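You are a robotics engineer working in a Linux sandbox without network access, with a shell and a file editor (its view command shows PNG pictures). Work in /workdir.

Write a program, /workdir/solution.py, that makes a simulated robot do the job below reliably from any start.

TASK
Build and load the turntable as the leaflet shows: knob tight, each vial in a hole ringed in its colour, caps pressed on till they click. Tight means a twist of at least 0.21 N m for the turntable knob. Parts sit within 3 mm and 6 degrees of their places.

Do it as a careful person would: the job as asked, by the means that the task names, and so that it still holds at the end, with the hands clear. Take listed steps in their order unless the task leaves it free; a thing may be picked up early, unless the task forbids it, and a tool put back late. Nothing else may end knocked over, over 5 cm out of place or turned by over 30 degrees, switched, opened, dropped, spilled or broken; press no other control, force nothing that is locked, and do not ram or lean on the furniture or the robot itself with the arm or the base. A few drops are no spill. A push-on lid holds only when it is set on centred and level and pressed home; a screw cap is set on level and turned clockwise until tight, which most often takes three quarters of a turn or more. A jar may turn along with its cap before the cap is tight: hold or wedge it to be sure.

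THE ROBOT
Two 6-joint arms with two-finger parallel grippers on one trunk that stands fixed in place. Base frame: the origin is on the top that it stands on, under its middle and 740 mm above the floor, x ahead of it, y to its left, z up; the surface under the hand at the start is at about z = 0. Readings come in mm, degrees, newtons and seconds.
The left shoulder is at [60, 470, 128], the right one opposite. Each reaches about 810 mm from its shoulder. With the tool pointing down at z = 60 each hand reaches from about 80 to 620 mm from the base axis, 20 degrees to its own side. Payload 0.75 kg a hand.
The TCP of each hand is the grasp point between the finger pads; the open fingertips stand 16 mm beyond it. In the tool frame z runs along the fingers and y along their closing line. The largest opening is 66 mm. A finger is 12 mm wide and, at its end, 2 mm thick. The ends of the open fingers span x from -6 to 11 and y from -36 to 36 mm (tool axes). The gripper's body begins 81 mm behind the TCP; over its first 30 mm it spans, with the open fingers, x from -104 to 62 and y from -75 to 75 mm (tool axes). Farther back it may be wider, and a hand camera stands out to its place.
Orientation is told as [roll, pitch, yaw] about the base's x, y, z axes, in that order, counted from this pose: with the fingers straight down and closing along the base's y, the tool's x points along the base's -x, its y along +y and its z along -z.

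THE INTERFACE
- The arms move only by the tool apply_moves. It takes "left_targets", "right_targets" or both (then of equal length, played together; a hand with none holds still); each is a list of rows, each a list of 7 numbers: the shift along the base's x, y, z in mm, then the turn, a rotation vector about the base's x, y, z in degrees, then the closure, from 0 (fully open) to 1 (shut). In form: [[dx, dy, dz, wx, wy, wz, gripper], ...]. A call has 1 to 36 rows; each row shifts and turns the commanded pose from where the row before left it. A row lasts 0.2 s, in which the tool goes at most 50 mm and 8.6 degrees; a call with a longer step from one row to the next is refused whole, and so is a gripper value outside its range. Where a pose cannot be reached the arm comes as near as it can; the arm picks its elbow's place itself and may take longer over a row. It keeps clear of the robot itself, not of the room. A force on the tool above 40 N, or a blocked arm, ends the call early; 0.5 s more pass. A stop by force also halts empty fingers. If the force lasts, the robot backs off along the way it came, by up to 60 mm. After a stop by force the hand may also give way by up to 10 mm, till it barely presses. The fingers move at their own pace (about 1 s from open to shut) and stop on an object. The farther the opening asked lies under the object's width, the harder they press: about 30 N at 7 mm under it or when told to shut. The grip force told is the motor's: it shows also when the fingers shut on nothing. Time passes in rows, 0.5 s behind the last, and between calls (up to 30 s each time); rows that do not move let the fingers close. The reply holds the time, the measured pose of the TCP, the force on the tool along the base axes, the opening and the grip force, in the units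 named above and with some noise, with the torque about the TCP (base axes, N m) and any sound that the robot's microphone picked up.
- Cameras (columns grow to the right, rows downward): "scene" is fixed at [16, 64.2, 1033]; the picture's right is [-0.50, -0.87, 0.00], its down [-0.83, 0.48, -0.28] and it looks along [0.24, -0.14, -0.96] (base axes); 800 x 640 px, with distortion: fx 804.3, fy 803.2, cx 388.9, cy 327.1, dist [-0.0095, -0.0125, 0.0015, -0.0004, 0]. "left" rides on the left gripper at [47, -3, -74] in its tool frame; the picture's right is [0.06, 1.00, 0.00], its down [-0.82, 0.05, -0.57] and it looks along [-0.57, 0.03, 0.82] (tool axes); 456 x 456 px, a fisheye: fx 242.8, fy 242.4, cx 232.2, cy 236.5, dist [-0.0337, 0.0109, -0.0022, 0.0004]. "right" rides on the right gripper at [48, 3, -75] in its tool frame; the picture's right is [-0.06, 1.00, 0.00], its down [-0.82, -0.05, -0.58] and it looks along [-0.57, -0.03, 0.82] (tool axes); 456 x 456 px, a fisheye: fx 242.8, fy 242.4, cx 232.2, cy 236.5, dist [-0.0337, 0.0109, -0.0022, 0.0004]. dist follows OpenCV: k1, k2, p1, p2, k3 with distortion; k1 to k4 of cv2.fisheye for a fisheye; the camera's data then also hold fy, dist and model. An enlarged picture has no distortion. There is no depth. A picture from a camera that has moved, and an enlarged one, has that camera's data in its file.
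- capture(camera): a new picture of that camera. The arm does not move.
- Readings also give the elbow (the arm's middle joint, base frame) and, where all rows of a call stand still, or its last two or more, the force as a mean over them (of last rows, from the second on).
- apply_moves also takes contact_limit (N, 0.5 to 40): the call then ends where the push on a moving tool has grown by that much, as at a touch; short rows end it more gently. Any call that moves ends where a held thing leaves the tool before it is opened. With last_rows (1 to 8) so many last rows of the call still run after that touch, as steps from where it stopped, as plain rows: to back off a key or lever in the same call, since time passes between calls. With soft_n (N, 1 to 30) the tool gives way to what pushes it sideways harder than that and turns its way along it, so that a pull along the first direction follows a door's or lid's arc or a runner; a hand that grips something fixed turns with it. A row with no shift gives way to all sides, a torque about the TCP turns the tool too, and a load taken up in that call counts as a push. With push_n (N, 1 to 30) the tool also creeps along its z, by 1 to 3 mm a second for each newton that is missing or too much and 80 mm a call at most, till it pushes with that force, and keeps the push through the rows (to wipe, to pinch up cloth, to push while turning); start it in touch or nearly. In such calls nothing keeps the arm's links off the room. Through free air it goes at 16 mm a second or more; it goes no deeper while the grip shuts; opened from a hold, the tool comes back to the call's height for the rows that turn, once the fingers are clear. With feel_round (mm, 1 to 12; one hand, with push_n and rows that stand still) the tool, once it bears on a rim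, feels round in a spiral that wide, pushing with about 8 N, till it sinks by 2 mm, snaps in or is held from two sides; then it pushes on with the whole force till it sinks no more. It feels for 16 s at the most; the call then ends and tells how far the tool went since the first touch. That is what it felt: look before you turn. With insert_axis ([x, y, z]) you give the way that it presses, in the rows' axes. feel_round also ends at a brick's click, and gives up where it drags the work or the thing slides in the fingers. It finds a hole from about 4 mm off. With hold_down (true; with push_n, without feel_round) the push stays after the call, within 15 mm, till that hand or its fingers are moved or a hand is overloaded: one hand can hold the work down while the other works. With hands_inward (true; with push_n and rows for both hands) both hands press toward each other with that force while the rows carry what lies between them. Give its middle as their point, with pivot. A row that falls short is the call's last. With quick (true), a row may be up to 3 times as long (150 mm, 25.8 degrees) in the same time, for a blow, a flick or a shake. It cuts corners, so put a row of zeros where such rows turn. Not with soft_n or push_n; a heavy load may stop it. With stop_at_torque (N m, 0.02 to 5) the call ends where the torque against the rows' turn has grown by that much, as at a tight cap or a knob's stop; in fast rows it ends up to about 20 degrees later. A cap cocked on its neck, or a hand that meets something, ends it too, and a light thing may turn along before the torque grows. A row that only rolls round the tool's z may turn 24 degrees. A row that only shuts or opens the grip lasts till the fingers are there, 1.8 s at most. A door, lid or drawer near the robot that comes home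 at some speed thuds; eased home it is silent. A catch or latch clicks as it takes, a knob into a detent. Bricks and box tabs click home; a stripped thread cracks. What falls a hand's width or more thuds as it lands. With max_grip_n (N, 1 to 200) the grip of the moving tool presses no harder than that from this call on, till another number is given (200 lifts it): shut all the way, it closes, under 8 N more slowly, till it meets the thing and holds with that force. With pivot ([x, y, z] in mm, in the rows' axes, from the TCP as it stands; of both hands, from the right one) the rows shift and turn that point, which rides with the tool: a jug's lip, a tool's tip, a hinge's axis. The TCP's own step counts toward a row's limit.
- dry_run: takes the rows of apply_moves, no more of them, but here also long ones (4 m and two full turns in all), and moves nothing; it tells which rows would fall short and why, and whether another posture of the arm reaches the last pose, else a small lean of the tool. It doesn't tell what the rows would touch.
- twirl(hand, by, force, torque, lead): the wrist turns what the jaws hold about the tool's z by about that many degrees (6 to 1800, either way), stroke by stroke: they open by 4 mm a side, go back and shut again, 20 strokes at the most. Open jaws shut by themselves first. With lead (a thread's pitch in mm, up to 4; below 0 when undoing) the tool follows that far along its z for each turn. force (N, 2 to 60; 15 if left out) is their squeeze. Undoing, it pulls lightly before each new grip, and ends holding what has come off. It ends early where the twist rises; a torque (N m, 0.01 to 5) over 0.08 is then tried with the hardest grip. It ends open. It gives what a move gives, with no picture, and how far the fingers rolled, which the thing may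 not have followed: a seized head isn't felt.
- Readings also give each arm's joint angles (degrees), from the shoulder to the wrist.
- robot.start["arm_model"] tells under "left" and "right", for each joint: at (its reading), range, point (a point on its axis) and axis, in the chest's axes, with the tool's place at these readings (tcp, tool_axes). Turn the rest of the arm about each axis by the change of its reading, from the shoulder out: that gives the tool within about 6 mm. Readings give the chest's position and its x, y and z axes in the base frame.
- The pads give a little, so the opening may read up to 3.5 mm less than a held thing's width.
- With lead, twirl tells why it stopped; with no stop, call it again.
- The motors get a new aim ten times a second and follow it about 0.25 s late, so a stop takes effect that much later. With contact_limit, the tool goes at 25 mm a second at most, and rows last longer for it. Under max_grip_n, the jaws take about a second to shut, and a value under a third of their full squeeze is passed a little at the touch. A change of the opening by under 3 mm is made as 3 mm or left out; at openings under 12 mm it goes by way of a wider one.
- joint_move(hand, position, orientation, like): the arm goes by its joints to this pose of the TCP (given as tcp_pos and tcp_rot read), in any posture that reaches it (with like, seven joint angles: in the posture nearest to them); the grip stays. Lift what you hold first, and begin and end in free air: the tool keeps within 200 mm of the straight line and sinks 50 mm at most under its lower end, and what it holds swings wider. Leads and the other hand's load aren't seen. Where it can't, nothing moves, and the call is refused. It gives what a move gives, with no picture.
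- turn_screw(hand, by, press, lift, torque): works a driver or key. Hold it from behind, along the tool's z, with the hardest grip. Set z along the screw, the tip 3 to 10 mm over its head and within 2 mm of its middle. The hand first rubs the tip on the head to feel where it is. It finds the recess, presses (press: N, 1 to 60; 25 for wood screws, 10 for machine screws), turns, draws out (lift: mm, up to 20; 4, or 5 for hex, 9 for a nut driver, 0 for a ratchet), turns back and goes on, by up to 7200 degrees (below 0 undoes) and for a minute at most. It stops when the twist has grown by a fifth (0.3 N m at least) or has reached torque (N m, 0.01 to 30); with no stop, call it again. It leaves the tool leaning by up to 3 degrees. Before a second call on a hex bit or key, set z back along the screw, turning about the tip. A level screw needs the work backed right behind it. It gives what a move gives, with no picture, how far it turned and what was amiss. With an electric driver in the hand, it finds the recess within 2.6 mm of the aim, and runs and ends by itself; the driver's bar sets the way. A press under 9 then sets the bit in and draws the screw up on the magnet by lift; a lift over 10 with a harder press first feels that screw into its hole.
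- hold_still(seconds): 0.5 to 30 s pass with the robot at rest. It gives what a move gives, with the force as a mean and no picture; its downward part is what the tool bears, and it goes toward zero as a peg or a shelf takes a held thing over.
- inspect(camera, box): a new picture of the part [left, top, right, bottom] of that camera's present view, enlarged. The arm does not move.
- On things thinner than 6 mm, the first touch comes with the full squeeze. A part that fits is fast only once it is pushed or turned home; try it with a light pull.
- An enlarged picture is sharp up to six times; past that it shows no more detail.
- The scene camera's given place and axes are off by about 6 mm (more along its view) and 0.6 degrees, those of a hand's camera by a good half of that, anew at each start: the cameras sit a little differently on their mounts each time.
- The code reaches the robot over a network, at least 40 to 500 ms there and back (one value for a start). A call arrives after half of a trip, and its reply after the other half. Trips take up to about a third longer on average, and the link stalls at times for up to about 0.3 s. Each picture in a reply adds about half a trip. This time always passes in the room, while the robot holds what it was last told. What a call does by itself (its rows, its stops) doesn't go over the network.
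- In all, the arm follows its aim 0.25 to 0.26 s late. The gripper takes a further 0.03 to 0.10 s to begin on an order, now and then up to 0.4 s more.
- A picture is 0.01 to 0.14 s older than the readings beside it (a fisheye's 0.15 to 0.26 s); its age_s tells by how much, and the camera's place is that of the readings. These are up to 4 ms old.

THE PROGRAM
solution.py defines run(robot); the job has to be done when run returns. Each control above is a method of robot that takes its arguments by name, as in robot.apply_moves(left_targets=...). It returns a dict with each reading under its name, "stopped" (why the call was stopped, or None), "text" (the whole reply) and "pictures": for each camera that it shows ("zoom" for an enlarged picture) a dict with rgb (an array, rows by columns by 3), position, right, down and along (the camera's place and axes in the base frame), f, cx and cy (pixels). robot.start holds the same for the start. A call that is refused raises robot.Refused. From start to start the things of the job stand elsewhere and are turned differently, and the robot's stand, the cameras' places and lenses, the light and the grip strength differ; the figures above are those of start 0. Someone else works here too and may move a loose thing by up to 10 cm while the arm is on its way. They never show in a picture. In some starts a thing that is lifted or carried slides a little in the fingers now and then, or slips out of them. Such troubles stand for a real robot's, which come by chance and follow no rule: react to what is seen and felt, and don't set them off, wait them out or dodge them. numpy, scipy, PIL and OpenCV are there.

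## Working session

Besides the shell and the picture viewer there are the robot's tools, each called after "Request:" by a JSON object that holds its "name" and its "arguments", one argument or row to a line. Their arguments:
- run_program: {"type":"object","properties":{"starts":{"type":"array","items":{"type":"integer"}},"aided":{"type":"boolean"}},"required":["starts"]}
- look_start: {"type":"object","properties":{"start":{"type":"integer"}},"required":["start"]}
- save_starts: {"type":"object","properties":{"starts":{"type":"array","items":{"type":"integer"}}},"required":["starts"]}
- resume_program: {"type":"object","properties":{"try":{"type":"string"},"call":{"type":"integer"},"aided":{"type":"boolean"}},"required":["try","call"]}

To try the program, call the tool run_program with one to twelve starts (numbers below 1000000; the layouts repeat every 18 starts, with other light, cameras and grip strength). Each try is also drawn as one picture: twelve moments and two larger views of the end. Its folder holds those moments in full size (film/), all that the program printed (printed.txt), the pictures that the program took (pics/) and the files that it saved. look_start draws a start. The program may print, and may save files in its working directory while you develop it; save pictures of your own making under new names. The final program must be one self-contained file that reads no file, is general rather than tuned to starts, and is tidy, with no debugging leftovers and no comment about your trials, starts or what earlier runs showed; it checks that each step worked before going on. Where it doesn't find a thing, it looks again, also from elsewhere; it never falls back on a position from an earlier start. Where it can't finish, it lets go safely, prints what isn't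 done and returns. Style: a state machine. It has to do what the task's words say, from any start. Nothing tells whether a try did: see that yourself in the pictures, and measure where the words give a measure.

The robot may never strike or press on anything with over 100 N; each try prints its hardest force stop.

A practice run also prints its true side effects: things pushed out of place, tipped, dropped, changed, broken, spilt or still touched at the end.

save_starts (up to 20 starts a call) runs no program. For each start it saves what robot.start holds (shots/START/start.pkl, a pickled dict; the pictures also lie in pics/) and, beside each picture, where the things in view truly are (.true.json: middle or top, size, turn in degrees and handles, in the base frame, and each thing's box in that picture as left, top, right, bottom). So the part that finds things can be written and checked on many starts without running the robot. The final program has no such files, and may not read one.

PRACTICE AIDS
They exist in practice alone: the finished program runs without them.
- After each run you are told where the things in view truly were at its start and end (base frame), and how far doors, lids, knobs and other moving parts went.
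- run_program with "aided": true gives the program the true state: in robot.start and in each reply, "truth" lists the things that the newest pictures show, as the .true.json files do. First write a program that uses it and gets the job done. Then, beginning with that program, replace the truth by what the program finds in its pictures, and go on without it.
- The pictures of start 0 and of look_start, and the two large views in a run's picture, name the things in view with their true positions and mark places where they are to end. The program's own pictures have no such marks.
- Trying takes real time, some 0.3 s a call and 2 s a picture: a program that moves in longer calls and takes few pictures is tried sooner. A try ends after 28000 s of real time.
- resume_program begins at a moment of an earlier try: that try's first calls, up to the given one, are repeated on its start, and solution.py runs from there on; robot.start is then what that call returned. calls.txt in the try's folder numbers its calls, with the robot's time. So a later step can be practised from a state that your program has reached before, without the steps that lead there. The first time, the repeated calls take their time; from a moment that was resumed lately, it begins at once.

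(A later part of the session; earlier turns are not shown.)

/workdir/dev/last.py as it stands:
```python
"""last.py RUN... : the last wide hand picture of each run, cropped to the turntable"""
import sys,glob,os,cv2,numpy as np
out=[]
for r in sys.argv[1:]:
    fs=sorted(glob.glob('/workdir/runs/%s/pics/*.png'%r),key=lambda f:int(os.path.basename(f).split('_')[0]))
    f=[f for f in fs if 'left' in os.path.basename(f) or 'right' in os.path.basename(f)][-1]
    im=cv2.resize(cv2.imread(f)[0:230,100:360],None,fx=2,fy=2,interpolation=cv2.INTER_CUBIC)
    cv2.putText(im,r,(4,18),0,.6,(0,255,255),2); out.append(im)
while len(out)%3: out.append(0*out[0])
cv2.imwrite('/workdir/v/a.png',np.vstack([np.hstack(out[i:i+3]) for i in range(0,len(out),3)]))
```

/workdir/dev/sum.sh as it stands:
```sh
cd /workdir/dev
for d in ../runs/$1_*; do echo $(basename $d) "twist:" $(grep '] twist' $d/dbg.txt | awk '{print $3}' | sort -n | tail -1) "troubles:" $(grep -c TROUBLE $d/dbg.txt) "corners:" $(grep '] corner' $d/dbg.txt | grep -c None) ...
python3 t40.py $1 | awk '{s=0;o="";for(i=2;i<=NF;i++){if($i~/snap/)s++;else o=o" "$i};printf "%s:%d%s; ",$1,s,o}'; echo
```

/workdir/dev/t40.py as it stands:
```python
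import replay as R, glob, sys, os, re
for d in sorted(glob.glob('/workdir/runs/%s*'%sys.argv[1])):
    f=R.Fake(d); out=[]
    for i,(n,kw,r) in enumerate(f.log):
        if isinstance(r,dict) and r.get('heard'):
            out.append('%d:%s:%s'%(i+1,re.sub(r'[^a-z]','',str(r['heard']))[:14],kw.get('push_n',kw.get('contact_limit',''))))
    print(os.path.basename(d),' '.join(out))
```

Request:
{"name": "run_program", "arguments": {
  "starts": [111,122,123,124,125,126,127,128,129,130,131,132]
}}

```text
start 111: the program ran to its end; ended at 1444 s after 656 calls; force stops 0; side effects: none; picture: runs/063_start111/film.png
truly, at the start (base frame, mm): turntable base middle [281.0, -23.0, 35.0], turned -88.0 degrees; brass spacer middle [222.0, 181.0, 8.0], turned -58.0 degrees; brass spacer middle [-13.0, 128.0, 8.0], turned 43.0 degrees; brass spacer middle [269.0, 99.0, 8.0], turned 136.0 degrees; hole plate middle [352.0, 225.0, 9.0], turned 7.0 degrees; blue banded vial middle [233.0, -186.0, 23.0], turned 134.0 degrees; orange banded vial middle [154.0, 149.0, 23.0], turned -12.0 degrees; green banded vial middle [93.0, -155.0, 23.0], turned -8.0 degrees; orange banded vial middle [366.0, -326.0, 23.0], turned 25.0 degrees; green banded vial middle [418.0, -90.0, 23.0], turned -116.0 degrees; blue banded vial middle [142.0, -138.0, 23.0], turned 133.0 degrees; turntable knob middle [95.0, 284.0, 8.0], turned 117.0 degrees; snap cap middle [544.0, -183.0, 6.0], turned 23.0 degrees; snap cap middle [416.0, 14.0, 6.0], turned -166.0 degrees; snap cap middle [312.0, -321.0, 6.0], turned 160.0 degrees; snap cap middle [50.0, -104.0, 6.0], turned 61.0 degrees
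truly, at the end (base frame, mm): turntable base middle [280.0, -23.0, 35.0], turned -88.0 degrees; hole plate middle [280.0, -24.0, 49.0], turned -88.0 degrees; blue banded vial middle [322.0, 21.0, 47.0], turned 134.0 degrees; orange banded vial middle [237.0, -69.0, 47.0], turned 4.0 degrees; green banded vial middle [342.0, -22.0, 47.0], turned -65.0 degrees; orange banded vial middle [325.0, -67.0, 47.0], turned 58.0 degrees; green banded vial middle [282.0, -85.0, 47.0], turned -87.0 degrees; blue banded vial middle [218.0, -25.0, 47.0], turned 136.0 degrees; turntable knob middle [280.0, -23.0, 66.0], turned 110.0 degrees; snap cap middle [342.0, -22.0, 67.0], turned -165.0 degrees; snap cap middle [237.0, -69.0, 68.0], turned 166.0 degrees; snap cap middle [325.0, -67.0, 67.0], turned -168.0 degrees; snap cap middle [282.0, -85.0, 68.0], turned 46.0 degrees; snap cap middle [218.0, -25.0, 68.0], turned -180.0 degrees; snap cap middle [322.0, 21.0, 67.0], turned -77.0 degrees; gas inlet tube middle [321.0, 520.0, 54.0], turned -90.0 degrees
The turntable is built and loaded.
calls 656 real 906

start 122: the program ran to its end; ended at 1255 s after 671 calls; force stops 0; side effects: none; picture: runs/063_start122/film.png
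truly, at the start (base frame, mm): turntable base middle [281.0, 36.0, 35.0], turned -100.0 degrees; brass spacer middle [114.0, 142.0, 8.0], turned 61.0 degrees; brass spacer middle [218.0, 168.0, 8.0], turned -156.0 degrees; brass spacer middle [406.0, 108.0, 8.0], turned 89.0 degrees; hole plate middle [249.0, 293.0, 9.0], turned 98.0 degrees; blue banded vial middle [321.0, -85.0, 23.0], turned -1.0 degrees; orange banded vial middle [261.0, -232.0, 23.0], turned 169.0 degrees; green banded vial middle [209.0, -191.0, 23.0], turned -105.0 degrees; orange banded vial middle [464.0, -320.0, 23.0], turned -80.0 degrees; green banded vial middle [70.0, -211.0, 23.0], turned -169.0 degrees; blue banded vial middle [107.0, -147.0, 23.0], turned -140.0 degrees; turntable knob middle [131.0, 61.0, 8.0], turned 51.0 degrees; snap cap middle [422.0, 155.0, 6.0], turned -94.0 degrees; snap cap middle [262.0, -189.0, 6.0], turned -167.0 degrees; snap cap middle [284.0, -288.0, 6.0], turned 70.0 degrees; snap cap middle [451.0, -265.0, 6.0], turned -20.0 degrees
truly, at the end (base frame, mm): turntable base middle [281.0, 33.0, 35.0], turned -103.0 degrees; hole plate middle [282.0, 33.0, 49.0], turned -102.0 degrees; blue banded vial middle [221.0, 46.0, 47.0], turned 15.0 degrees; orange banded vial middle [229.0, -1.0, 47.0], turned -173.0 degrees; green banded vial middle [269.0, -28.0, 47.0], turned -103.0 degrees; orange banded vial middle [315.0, -20.0, 47.0], turned -33.0 degrees; green banded vial middle [343.0, 20.0, 47.0], turned 101.0 degrees; blue banded vial middle [335.0, 66.0, 47.0], turned -129.0 degrees; turntable knob middle [281.0, 33.0, 66.0], turned 10.0 degrees; snap cap middle [315.0, -20.0, 67.0], turned -107.0 degrees; snap cap middle [229.0, -1.0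, 67.0], turned -164.0 degrees; snap cap middle [343.0, 20.0, 67.0], turned 86.0 degrees; snap cap middle [335.0, 66.0, 67.0], turned 29.0 degrees; snap cap middle [269.0, -28.0, 68.0], turned -38.0 degrees; snap cap middle [221.0, 46.0, 67.0], turned -142.0 degrees; gas inlet tube middle [321.0, 520.0, 54.0], turned -90.0 degrees
The turntable is built and loaded.
calls 671 real 832

start 123: the program ran to its end; ended at 1181 s after 622 calls; force stops 0; side effects: none; picture: runs/063_start123/film.png
truly, at the start (base frame, mm): turntable base middle [316.0, -167.0, 35.0], turned 178.0 degrees; brass spacer middle [50.0, -119.0, 8.0], turned 76.0 degrees; brass spacer middle [137.0, 56.0, 8.0], turned -8.0 degrees; brass spacer middle [112.0, 213.0, 8.0], turned -125.0 degrees; hole plate middle [344.0, 53.0, 9.0], turned -21.0 degrees; blue banded vial middle [466.0, -365.0, 23.0], turned 23.0 degrees; orange banded vial middle [444.0, -461.0, 23.0], turned -14.0 degrees; green banded vial middle [92.0, -283.0, 23.0], turned -111.0 degrees; orange banded vial middle [205.0, -409.0, 23.0], turned -105.0 degrees; green banded vial middle [158.0, -51.0, 23.0], turned -24.0 degrees; blue banded vial middle [219.0, -479.0, 23.0], turned 43.0 degrees; turntable knob middle [174.0, -149.0, 8.0], turned -135.0 degrees; snap cap middle [182.0, 42.0, 6.0], turned -95.0 degrees; snap cap middle [129.0, -229.0, 6.0], turned 114.0 degrees; snap cap middle [265.0, -409.0, 6.0], turned 3.0 degrees; snap cap middle [515.0, -369.0, 6.0], turned -75.0 degrees
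truly, at the end (base frame, mm): turntable base middle [316.0, -168.0, 35.0], turned 177.0 degrees; brass spacer middle [285.0, -155.0, 32.0], turned -1.0 degrees; brass spacer middle [349.0, -158.0, 32.0], turned -47.0 degrees; hole plate middle [316.0, -169.0, 49.0], turned 176.0 degrees; blue banded vial middle [319.0, -107.0, 47.0], turned 65.0 degrees; orange banded vial middle [269.0, -210.0, 47.0], turned 56.0 degrees; green banded vial middle [312.0, -231.0, 47.0], turned -130.0 degrees; orange banded vial middle [274.0, -123.0, 47.0], turned -34.0 degrees; green banded vial middle [254.0, -165.0, 47.0], turned -44.0 degrees; blue banded vial middle [357.0, -215.0, 47.0], turned 90.0 degrees; turntable knob middle [316.0, -168.0, 66.0], turned -172.0 degrees; snap cap middle [357.0, -215.0, 67.0], turned -115.0 degrees; snap cap middle [319.0, -107.0, 67.0], turned 93.0 degrees; snap cap middle [254.0, -165.0, 67.0], turned 41.0 degrees; snap cap middle [269.0, -210.0, 68.0], turned -49.0 degrees; snap cap middle [312.0, -231.0, 68.0], turned 72.0 degrees
The turntable is built and loaded.
calls 622 real 809

start 124: the program ran to its end; ended at 1118 s after 620 calls; force stops 0; side effects: none; picture: runs/063_start124/film.png
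truly, at the start (base frame, mm): turntable base middle [305.0, -109.0, 35.0], turned -90.0 degrees; brass spacer middle [414.0, -154.0, 8.0], turned -25.0 degrees; brass spacer middle [79.0, 109.0, 8.0], turned 109.0 degrees; brass spacer middle [453.0, 37.0, 8.0], turned -113.0 degrees; hole plate middle [357.0, 221.0, 9.0], turned -52.0 degrees; blue banded vial middle [479.0, -455.0, 23.0], turned 178.0 degrees; orange banded vial middle [494.0, -242.0, 23.0], turned -138.0 degrees; green banded vial middle [566.0, -344.0, 23.0], turned -73.0 degrees; orange banded vial middle [181.0, -171.0, 23.0], turned 111.0 degrees; green banded vial middle [316.0, -283.0, 23.0], turned 142.0 degrees; blue banded vial middle [499.0, 15.0, 23.0], turned 22.0 degrees; turntable knob middle [177.0, 76.0, 8.0], turned 141.0 degrees; snap cap middle [406.0, -442.0, 6.0], turned 119.0 degrees; snap cap middle [210.0, -292.0, 6.0], turned -145.0 degrees; snap cap middle [486.0, -71.0, 6.0], turned -122.0 degrees; snap cap middle [100.0, -149.0, 6.0], turned 176.0 degrees
truly, at the end (base frame, mm): turntable base middle [305.0, -109.0, 35.0], turned -90.0 degrees; hole plate middle [305.0, -110.0, 49.0], turned -90.0 degrees; blue banded vial middle [349.0, -67.0, 47.0], turned -129.0 degrees; orange banded vial middle [349.0, -153.0, 47.0], turned -136.0 degrees; green banded vial middle [368.0, -109.0, 47.0], turned -73.0 degrees; orange banded vial middle [261.0, -154.0, 47.0], turned 113.0 degrees; green banded vial middle [306.0, -172.0, 47.0], turned 171.0 degrees; blue banded vial middle [243.0, -110.0, 47.0], turned 1.0 degrees; turntable knob middle [305.0, -109.0, 66.0], turned 110.0 degrees; snap cap middle [349.0, -67.0, 68.0], turned 179.0 degrees; snap cap middle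 [261.0, -154.0, 68.0], turned -132.0 degrees; snap cap middle [349.0, -153.0, 68.0], turned -119.0 degrees; snap cap middle [243.0, -110.0, 67.0], turned 146.0 degrees; snap cap middle [306.0, -172.0, 68.0], turned -81.0 degrees; snap cap middle [367.0, -109.0, 68.0], turned 6.0 degrees; black indicator electrode middle [371.0, 460.0, 56.0], turned -90.0 degrees
The turntable is built and loaded.
calls 620 real 746

start 125: the program ran to its end; ended at 1318 s after 643 calls; force stops 0; side effects: none; picture: runs/063_start125/film.png
truly, at the start (base frame, mm): turntable base middle [334.0, -140.0, 35.0], turned -80.0 degrees; brass spacer middle [145.0, -58.0, 8.0], turned 158.0 degrees; brass spacer middle [479.0, -48.0, 8.0], turned -24.0 degrees; brass spacer middle [184.0, -4.0, 8.0], turned -116.0 degrees; hole plate middle [305.0, 121.0, 9.0], turned -89.0 degrees; blue banded vial middle [302.0, -531.0, 23.0], turned -178.0 degrees; orange banded vial middle [261.0, -281.0, 23.0], turned -23.0 degrees; green banded vial middle [327.0, -358.0, 23.0], turned 78.0 degrees; orange banded vial middle [188.0, -265.0, 23.0], turned 63.0 degrees; green banded vial middle [189.0, -169.0, 23.0], turned -29.0 degrees; blue banded vial middle [189.0, -457.0, 23.0], turned -135.0 degrees; turntable knob middle [202.0, -81.0, 8.0], turned -143.0 degrees; snap cap middle [577.0, -397.0, 6.0], turned 115.0 degrees; snap cap middle [538.0, -483.0, 6.0], turned 77.0 degrees; snap cap middle [280.0, -406.0, 6.0], turned 81.0 degrees; snap cap middle [463.0, -480.0, 6.0], turned -122.0 degrees
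truly, at the end (base frame, mm): turntable base middle [334.0, -139.0, 35.0], turned -80.0 degrees; hole plate middle [335.0, -139.0, 49.0], turned -81.0 degrees; blue banded vial middle [371.0, -89.0, 47.0], turned -124.0 degrees; orange banded vial middle [299.0, -189.0, 47.0], turned -28.0 degrees; green banded vial middle [395.0, -129.0, 47.0], turned 69.0 degrees; orange banded vial middle [385.0, -175.0, 47.0], turned 43.0 degrees; green banded vial middle [345.0, -200.0, 47.0], turned -36.0 degrees; blue banded vial middle [273.0, -149.0, 47.0], turned -80.0 degrees; turntable knob middle [334.0, -139.0, 66.0], turned 177.0 degrees; snap cap middle [395.0, -129.0, 67.0], turned 156.0 degrees; snap cap middle [371.0, -89.0, 67.0], turned 130.0 degrees; snap cap middle [299.0, -189.0, 68.0], turned 122.0 degrees; snap cap middle [385.0, -175.0, 67.0], turned -83.0 degrees; snap cap middle [345.0, -200.0, 67.0], turned -84.0 degrees; snap cap middle [273.0, -149.0, 68.0], turned -136.0 degrees; black indicator electrode middle [371.0, 410.0, 56.0], turned -90.0 degrees
fetch: the spacer is not where it was
The turntable is built and loaded.
calls 643 real 838

start 126: the program ran to its end; ended at 1551 s after 664 calls; force stops 0; side effects: none; picture: runs/063_start126/film.png
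truly, at the start (base frame, mm): turntable base middle [352.0, -14.0, 35.0], turned -102.0 degrees; brass spacer middle [212.0, 227.0, 8.0], turned -121.0 degrees; brass spacer middle [219.0, 154.0, 8.0], turned -11.0 degrees; brass spacer middle [89.0, -3.0, 8.0], turned -9.0 degrees; hole plate middle [357.0, 211.0, 9.0], turned 168.0 degrees; blue banded vial middle [481.0, -348.0, 23.0], turned -125.0 degrees; orange banded vial middle [186.0, -111.0, 23.0], turned -65.0 degrees; green banded vial middle [99.0, -313.0, 23.0], turned 150.0 degrees; orange banded vial middle [188.0, -183.0, 23.0], turned 112.0 degrees; green banded vial middle [255.0, -219.0, 23.0], turned 102.0 degrees; blue banded vial middle [203.0, -375.0, 23.0], turned 137.0 degrees; turntable knob middle [211.0, 78.0, 8.0], turned 159.0 degrees; snap cap middle [224.0, -268.0, 6.0], turned -34.0 degrees; snap cap middle [143.0, -297.0, 6.0], turned -138.0 degrees; snap cap middle [322.0, -450.0, 6.0], turned -2.0 degrees; snap cap middle [63.0, -65.0, 6.0], turned -33.0 degrees
truly, at the end (base frame, mm): turntable base middle [352.0, -14.0, 35.0], turned -103.0 degrees; hole plate middle [352.0, -13.0, 49.0], turned -103.0 degrees; blue banded vial middle [405.0, 19.0, 47.0], turned -120.0 degrees; orange banded vial middle [300.0, -47.0, 47.0], turned -77.0 degrees; green banded vial middle [412.0, -26.0, 47.0], turned 28.0 degrees; orange banded vial middle [385.0, -65.0, 47.0], turned 92.0 degrees; green banded vial middle [338.0, -74.0, 47.0], turned 118.0 degrees; blue banded vial middle [291.0, 0.0, 47.0], turned 168.0 degrees; turntable knob middle [352.0, -14.0, 66.0], turned 125.0 degrees; snap cap middle [300.0, -47.0, 67.0], turned -15.0 degrees; snap cap middle [338.0, -74.0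, 68.0], turned -151.0 degrees; snap cap middle [412.0, -26.0, 67.0], turned 43.0 degrees; snap cap middle [385.0, -65.0, 67.0], turned -76.0 degrees; snap cap middle [290.0, 0.0, 68.0], turned -141.0 degrees; snap cap middle [405.0, 19.0, 67.0], turned 73.0 degrees; black indicator electrode middle [321.0, 460.0, 56.0], turned -90.0 degrees
The turntable is built and loaded.
calls 664 real 956

start 127: the program ran to its end; ended at 1187 s after 654 calls; force stops 0; side effects: none; picture: runs/063_start127/film.png
truly, at the start (base frame, mm): turntable base middle [347.0, -35.0, 35.0], turned -91.0 degrees; brass spacer middle [338.0, 389.0, 8.0], turned 104.0 degrees; brass spacer middle [149.0, 102.0, 8.0], turned -97.0 degrees; brass spacer middle [87.0, 181.0, 8.0], turned -164.0 degrees; hole plate middle [406.0, 209.0, 9.0], turned -94.0 degrees; blue banded vial middle [395.0, 89.0, 23.0], turned -93.0 degrees; orange banded vial middle [164.0, -362.0, 23.0], turned -56.0 degrees; green banded vial middle [474.0, -109.0, 23.0], turned 95.0 degrees; orange banded vial middle [102.0, -71.0, 23.0], turned -141.0 degrees; green banded vial middle [190.0, -128.0, 23.0], turned 161.0 degrees; blue banded vial middle [281.0, -187.0, 23.0], turned 153.0 degrees; turntable knob middle [247.0, 176.0, 8.0], turned -122.0 degrees; snap cap middle [493.0, -215.0, 6.0], turned 155.0 degrees; snap cap middle [462.0, -50.0, 6.0], turned -152.0 degrees; snap cap middle [315.0, -260.0, 6.0], turned 60.0 degrees; snap cap middle [170.0, -68.0, 6.0], turned -163.0 degrees
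truly, at the end (base frame, mm): turntable base middle [347.0, -37.0, 35.0], turned -92.0 degrees; hole plate middle [348.0, -37.0, 49.0], turned -92.0 degrees; blue banded vial middle [286.0, -35.0, 47.0], turned -111.0 degrees; orange banded vial middle [390.0, -82.0, 47.0], turned -44.0 degrees; green banded vial middle [346.0, -100.0, 47.0], turned 107.0 degrees; orange banded vial middle [303.0, -79.0, 47.0], turned -174.0 degrees; green banded vial middle [410.0, -40.0, 47.0], turned 99.0 degrees; blue banded vial middle [393.0, 6.0, 47.0], turned 121.0 degrees; turntable knob middle [347.0, -37.0, 66.0], turned -178.0 degrees; snap cap middle [346.0, -100.0, 67.0], turned -137.0 degrees; snap cap middle [303.0, -79.0, 68.0], turned -78.0 degrees; snap cap middle [410.0, -40.0, 67.0], turned 71.0 degrees; snap cap middle [286.0, -35.0, 68.0], turned 179.0 degrees; snap cap middle [390.0, -82.0, 67.0], turned -161.0 degrees; snap cap middle [394.0, 5.0, 68.0], turned -47.0 degrees; gas inlet tube middle [371.0, 470.0, 54.0], turned -90.0 degrees
fetch: the cap is not where it was
The turntable is built and loaded.
calls 654 real 785

start 128: the program ran to its end; ended at 1340 s after 675 calls; force stops 0; side effects: none; picture: runs/063_start128/film.png
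truly, at the start (base frame, mm): turntable base middle [328.0, -25.0, 35.0], turned -4.0 degrees; brass spacer middle [232.0, -155.0, 8.0], turned -70.0 degrees; brass spacer middle [166.0, 45.0, 8.0], turned 168.0 degrees; brass spacer middle [178.0, 270.0, 8.0], turned 179.0 degrees; hole plate middle [337.0, 268.0, 9.0], turned -29.0 degrees; blue banded vial middle [162.0, -86.0, 23.0], turned -87.0 degrees; orange banded vial middle [316.0, -174.0, 23.0], turned -176.0 degrees; green banded vial middle [315.0, -344.0, 23.0], turned 90.0 degrees; orange banded vial middle [162.0, -374.0, 23.0], turned -179.0 degrees; green banded vial middle [631.0, -226.0, 23.0], turned -54.0 degrees; blue banded vial middle [173.0, -231.0, 23.0], turned 45.0 degrees; turntable knob middle [104.0, 134.0, 8.0], turned -85.0 degrees; snap cap middle [194.0, -34.0, 6.0], turned -3.0 degrees; snap cap middle [315.0, -302.0, 6.0], turned -5.0 degrees; snap cap middle [424.0, -143.0, 6.0], turned -19.0 degrees; snap cap middle [113.0, -229.0, 6.0], turned -59.0 degrees
truly, at the end (base frame, mm): turntable base middle [327.0, -26.0, 35.0], turned -4.0 degrees; hole plate middle [327.0, -25.0, 49.0], turned -4.0 degrees; blue banded vial middle [323.0, -87.0, 47.0], turned -109.0 degrees; orange banded vial middle [367.0, -71.0, 47.0], turned -165.0 degrees; green banded vial middle [331.0, 38.0, 47.0], turned 132.0 degrees; orange banded vial middle [374.0, 16.0, 47.0], turned -47.0 degrees; green banded vial middle [389.0, -29.0, 47.0], turned -27.0 degrees; blue banded vial middle [286.0, 21.0, 47.0], turned 42.0 degrees; turntable knob middle [327.0, -26.0, 66.0], turned -109.0 degrees; snap cap middle [323.0, -87.0, 68.0], turned -38.0 degrees; snap cap middle [374.0, 16.0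, 67.0], turned 21.0 degrees; snap cap middle [367.0, -71.0, 68.0], turned -62.0 degrees; snap cap middle [331.0, 38.0, 67.0], turned -78.0 degrees; snap cap middle [286.0, 21.0, 67.0], turned -5.0 degrees; snap cap middle [389.0, -29.0, 67.0], turned 5.0 degrees; rubber septum middle [319.0, 470.0, 35.0], turned -90.0 degrees
fetch: the orange is not where it was
The turntable is built and loaded.
calls 675 real 883

start 129: the program ran to its end; ended at 1289 s after 679 calls; force stops 0; side effects: none; picture: runs/063_start129/film.png
truly, at the start (base frame, mm): turntable base middle [281.0, -23.0, 35.0], turned -88.0 degrees; brass spacer middle [222.0, 181.0, 8.0], turned -58.0 degrees; brass spacer middle [-13.0, 128.0, 8.0], turned 43.0 degrees; brass spacer middle [269.0, 98.0, 8.0], turned 136.0 degrees; hole plate middle [352.0, 225.0, 9.0], turned 7.0 degrees; blue banded vial middle [233.0, -186.0, 23.0], turned 134.0 degrees; orange banded vial middle [154.0, 149.0, 23.0], turned -12.0 degrees; green banded vial middle [93.0, -155.0, 23.0], turned -8.0 degrees; orange banded vial middle [366.0, -326.0, 23.0], turned 25.0 degrees; green banded vial middle [418.0, -90.0, 23.0], turned -116.0 degrees; blue banded vial middle [142.0, -138.0, 23.0], turned 133.0 degrees; turntable knob middle [95.0, 284.0, 8.0], turned 117.0 degrees; snap cap middle [544.0, -183.0, 6.0], turned 23.0 degrees; snap cap middle [416.0, 14.0, 6.0], turned -167.0 degrees; snap cap middle [312.0, -321.0, 6.0], turned 160.0 degrees; snap cap middle [50.0, -104.0, 6.0], turned 61.0 degrees
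truly, at the end (base frame, mm): turntable base middle [280.0, -23.0, 35.0], turned -87.0 degrees; hole plate middle [280.0, -24.0, 49.0], turned -87.0 degrees; blue banded vial middle [321.0, 22.0, 47.0], turned 138.0 degrees; orange banded vial middle [239.0, -69.0, 47.0], turned 7.0 degrees; green banded vial middle [342.0, -20.0, 47.0], turned -51.0 degrees; orange banded vial middle [326.0, -66.0, 47.0], turned 44.0 degrees; green banded vial middle [283.0, -86.0, 47.0], turned -85.0 degrees; blue banded vial middle [218.0, -27.0, 47.0], turned 108.0 degrees; turntable knob middle [280.0, -23.0, 66.0], turned 116.0 degrees; snap cap middle [342.0, -20.0, 68.0], turned -156.0 degrees; snap cap middle [283.0, -86.0, 67.0], turned -145.0 degrees; snap cap middle [326.0, -66.0, 67.0], turned 179.0 degrees; snap cap middle [239.0, -69.0, 67.0], turned 140.0 degrees; snap cap middle [218.0, -27.0, 67.0], turned -165.0 degrees; snap cap middle [322.0, 22.0, 68.0], turned -76.0 degrees; gas inlet tube middle [321.0, 520.0, 54.0], turned -90.0 degrees
The turntable is built and loaded.
calls 679 real 850

start 130: the program ran to its end; ended at 1540 s after 662 calls; force stops 0; side effects: none; picture: runs/063_start130/film.png
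truly, at the start (base frame, mm): turntable base middle [330.0, -90.0, 35.0], turned -79.0 degrees; brass spacer middle [78.0, -45.0, 8.0], turned 17.0 degrees; brass spacer middle [135.0, -211.0, 8.0], turned 44.0 degrees; brass spacer middle [93.0, 71.0, 8.0], turned -23.0 degrees; hole plate middle [374.0, 107.0, 9.0], turned -89.0 degrees; blue banded vial middle [474.0, -95.0, 23.0], turned 58.0 degrees; orange banded vial middle [589.0, -287.0, 23.0], turned 160.0 degrees; green banded vial middle [292.0, -231.0, 23.0], turned -145.0 degrees; orange banded vial middle [539.0, -276.0, 23.0], turned 164.0 degrees; green banded vial middle [130.0, -110.0, 23.0], turned -5.0 degrees; blue banded vial middle [318.0, -305.0, 23.0], turned 87.0 degrees; turntable knob middle [217.0, 228.0, 8.0], turned -29.0 degrees; snap cap middle [476.0, -49.0, 6.0], turned 106.0 degrees; snap cap middle [276.0, -475.0, 6.0], turned 153.0 degrees; snap cap middle [175.0, -263.0, 6.0], turned -133.0 degrees; snap cap middle [131.0, -306.0, 6.0], turned -155.0 degrees
truly, at the end (base frame, mm): turntable base middle [330.0, -89.0, 35.0], turned -79.0 degrees; hole plate middle [330.0, -89.0, 49.0], turned -80.0 degrees; blue banded vial middle [269.0, -100.0, 47.0], turned 83.0 degrees; orange banded vial middle [381.0, -125.0, 47.0], turned -86.0 degrees; green banded vial middle [340.0, -151.0, 47.0], turned -120.0 degrees; orange banded vial middle [294.0, -141.0, 47.0], turned 143.0 degrees; green banded vial middle [391.0, -79.0, 47.0], turned -40.0 degrees; blue banded vial middle [366.0, -39.0, 47.0], turned 135.0 degrees; turntable knob middle [330.0, -89.0, 66.0], turned -55.0 degrees; snap cap middle [340.0, -151.0, 67.0], turned 117.0 degrees; snap cap middle [366.0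, -39.0, 67.0], turned -151.0 degrees; snap cap middle [270.0, -100.0, 68.0], turned -143.0 degrees; snap cap middle [381.0, -125.0, 68.0], turned -160.0 degrees; snap cap middle [391.0, -79.0, 67.0], turned 98.0 degrees; snap cap middle [295.0, -141.0, 68.0], turned 130.0 degrees; vial holder middle [410.0, -305.0, 8.0], turned -90.0 degrees
The turntable is built and loaded.
calls 662 real 927

start 131: the program ran to its end; ended at 1332 s after 647 calls; force stops 0; side effects: none; picture: runs/063_start131/film.png
truly, at the start (base frame, mm): turntable base middle [343.0, -62.0, 35.0], turned 7.0 degrees; brass spacer middle [206.0, 338.0, 8.0], turned 145.0 degrees; brass spacer middle [454.0, 77.0, 8.0], turned 65.0 degrees; brass spacer middle [254.0, 252.0, 8.0], turned -116.0 degrees; hole plate middle [397.0, 245.0, 9.0], turned -172.0 degrees; blue banded vial middle [355.0, -395.0, 23.0], turned -44.0 degrees; orange banded vial middle [575.0, -161.0, 23.0], turned -58.0 degrees; green banded vial middle [535.0, -206.0, 23.0], turned -58.0 degrees; orange banded vial middle [224.0, -338.0, 23.0], turned -97.0 degrees; green banded vial middle [490.0, -154.0, 23.0], turned -125.0 degrees; blue banded vial middle [269.0, -186.0, 23.0], turned -139.0 degrees; turntable knob middle [192.0, 55.0, 8.0], turned 127.0 degrees; snap cap middle [591.0, -238.0, 6.0], turned 84.0 degrees; snap cap middle [463.0, -24.0, 6.0], turned 77.0 degrees; snap cap middle [146.0, -228.0, 6.0], turned 27.0 degrees; snap cap middle [185.0, -46.0, 6.0], turned -29.0 degrees
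truly, at the end (base frame, mm): turntable base middle [342.0, -62.0, 35.0], turned 6.0 degrees; hole plate middle [343.0, -63.0, 49.0], turned 6.0 degrees; blue banded vial middle [294.0, -24.0, 47.0], turned 6.0 degrees; orange banded vial middle [392.0, -101.0, 47.0], turned -128.0 degrees; green banded vial middle [336.0, 0.0, 47.0], turned -6.0 degrees; orange banded vial middle [382.0, -15.0, 47.0], turned -77.0 degrees; green banded vial middle [404.0, -56.0, 47.0], turned -119.0 degrees; blue banded vial middle [350.0, -124.0, 47.0], turned -134.0 degrees; turntable knob middle [342.0, -62.0, 66.0], turned 82.0 degrees; snap cap middle [294.0, -24.0, 67.0], turned 136.0 degrees; snap cap middle [392.0, -101.0, 68.0], turned 23.0 degrees; snap cap middle [336.0, 0.0, 68.0], turned 3.0 degrees; snap cap middle [404.0, -56.0, 67.0], turned -56.0 degrees; snap cap middle [382.0, -15.0, 68.0], turned 0.0 degrees; snap cap middle [350.0, -124.0, 68.0], turned 116.0 degrees; rubber septum middle [319.0, 470.0, 35.0], turned -90.0 degrees
The turntable is built and loaded.
calls 647 real 873

start 132: the program ran to its end; ended at 1261 s after 628 calls; force stops 0; side effects: none; picture: runs/063_start132/film.png
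truly, at the start (base frame, mm): turntable base middle [206.0, -60.0, 35.0], turned -81.0 degrees; brass spacer middle [-34.0, 148.0, 8.0], turned 101.0 degrees; brass spacer middle [55.0, 68.0, 8.0], turned 159.0 degrees; brass spacer middle [159.0, 70.0, 8.0], turned 104.0 degrees; hole plate middle [287.0, 191.0, 9.0], turned -90.0 degrees; blue banded vial middle [347.0, -113.0, 23.0], turned -148.0 degrees; orange banded vial middle [192.0, -286.0, 23.0], turned 94.0 degrees; green banded vial middle [418.0, -348.0, 23.0], turned 89.0 degrees; orange banded vial middle [147.0, -308.0, 23.0], turned -5.0 degrees; green banded vial middle [132.0, -362.0, 23.0], turned 36.0 degrees; blue banded vial middle [469.0, -244.0, 23.0], turned 10.0 degrees; turntable knob middle [276.0, 365.0, 8.0], turned 143.0 degrees; snap cap middle [106.0, 117.0, 6.0], turned -23.0 degrees; snap cap middle [332.0, -417.0, 6.0], turned -34.0 degrees; snap cap middle [-17.0, -149.0, 6.0], turned -35.0 degrees; snap cap middle [73.0, -172.0, 6.0], turned -1.0 degrees
truly, at the end (base frame, mm): turntable base middle [206.0, -60.0, 35.0], turned -81.0 degrees; hole plate middle [206.0, -61.0, 49.0], turned -81.0 degrees; blue banded vial middle [145.0, -70.0, 47.0], turned -124.0 degrees; orange banded vial middle [169.0, -111.0, 47.0], turned 119.0 degrees; green banded vial middle [216.0, -122.0, 47.0], turned 159.0 degrees; orange banded vial middle [256.0, -97.0, 47.0], turned 6.0 degrees; green banded vial middle [268.0, -51.0, 47.0], turned 17.0 degrees; blue banded vial middle [243.0, -11.0, 47.0], turned 80.0 degrees; turntable knob middle [206.0, -60.0, 66.0], turned 74.0 degrees; snap cap middle [256.0, -97.0, 67.0], turned -41.0 degrees; snap cap middle [268.0, -51.0,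 67.0], turned 20.0 degrees; snap cap middle [243.0, -11.0, 68.0], turned -115.0 degrees; snap cap middle [145.0, -70.0, 67.0], turned -6.0 degrees; snap cap middle [216.0, -122.0, 67.0], turned 50.0 degrees; snap cap middle [169.0, -111.0, 67.0], turned -179.0 degrees; gas inlet tube middle [271.0, 470.0, 54.0], turned -90.0 degrees
The turntable is built and loaded.
calls 628 real 810
```

```bash
cd /workdir; ls; wc -l src/*; sh dev/sum.sh 063 | head -60
```

```text
bak
dev
mont.py
pics
runs
shots
solution.py
src
start0
v
   143 src/a_head.py
   576 src/b_vision.py
    60 src/c_chain.py
   239 src/d_arm.py
   232 src/e_world.py
   187 src/f_plan.py
   195 src/g_survey.py
   362 src/h_skills.py
   402 src/i_job.py
  2396 total
063_start111 twist: 0.42 troubles: 0 corners: 0/2 3116222
063_start122 twist: 0.35 troubles: 0 corners: 0/2 3116222
063_start123 twist: 0.38 troubles: 0 corners: 0/2 3116222
063_start124 twist: 0.36 troubles: 0 corners: 0/2 3116222
063_start125 twist: 0.35 troubles: 1 corners: 0/2 3116222
063_start126 twist: 0.34 troubles: 0 corners: 0/2 3116222
063_start127 twist: 0.38 troubles: 1 corners: 0/2 3116222
063_start128 twist: 0.41 troubles: 1 corners: 0/2 3116222
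063_start129 twist: 0.39 troubles: 0 corners: 0/2 3116222
063_start130 twist: 0.34 troubles: 0 corners: 0/2 3116222
063_start131 twist: 0.40 troubles: 0 corners: 0/2 3116222
063_start132 twist: 0.35 troubles: 0 corners: 0/2 3116222
063_start111:6; 063_start122:6; 063_start123:6; 063_start124:6; 063_start125:6; 063_start126:6; 063_start127:6; 063_start128:6; 063_start129:6; 063_start130:6; 063_start131:6; 063_start132:6; 
```

```bash
cd /workdir/dev; cat build.py; python3 last.py 063_start123; ls ../runs | tail -15
```

```text
import glob,sys
src=''.join(open(f).read().rstrip('\n')+'\n\n\n' for f in sorted(glob.glob('/workdir/src/[a-y]_*.py')))
if len(sys.argv)>1 and sys.argv[1]=='final':
    import re
    src=''.join(l for l in src.splitlines(True) if not l.lstrip().startswith('dbg('))
    open('/workdir/solution.py','w').write(src.rstrip('\n')+'\n')
else:
    open('/workdir/solution.py','w').write(src+''.join(open(f).read() for f in sys.argv[1:])+open('/workdir/dev/harness.py').read())
compile(open('/workdir/solution.py').read(),'solution.py','exec')
import subprocess; print(subprocess.run('python3 -m pyflakes /workdir/solution.py 2>&1 | grep -v "No module" | head',shell=True,capture_output=True,text=True).stdout,'built')
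060_start121
061_start111
062_start111
063_start111
063_start122
063_start123
063_start124
063_start125
063_start126
063_start127
063_start128
063_start129
063_start130
063_start131
063_start132
```

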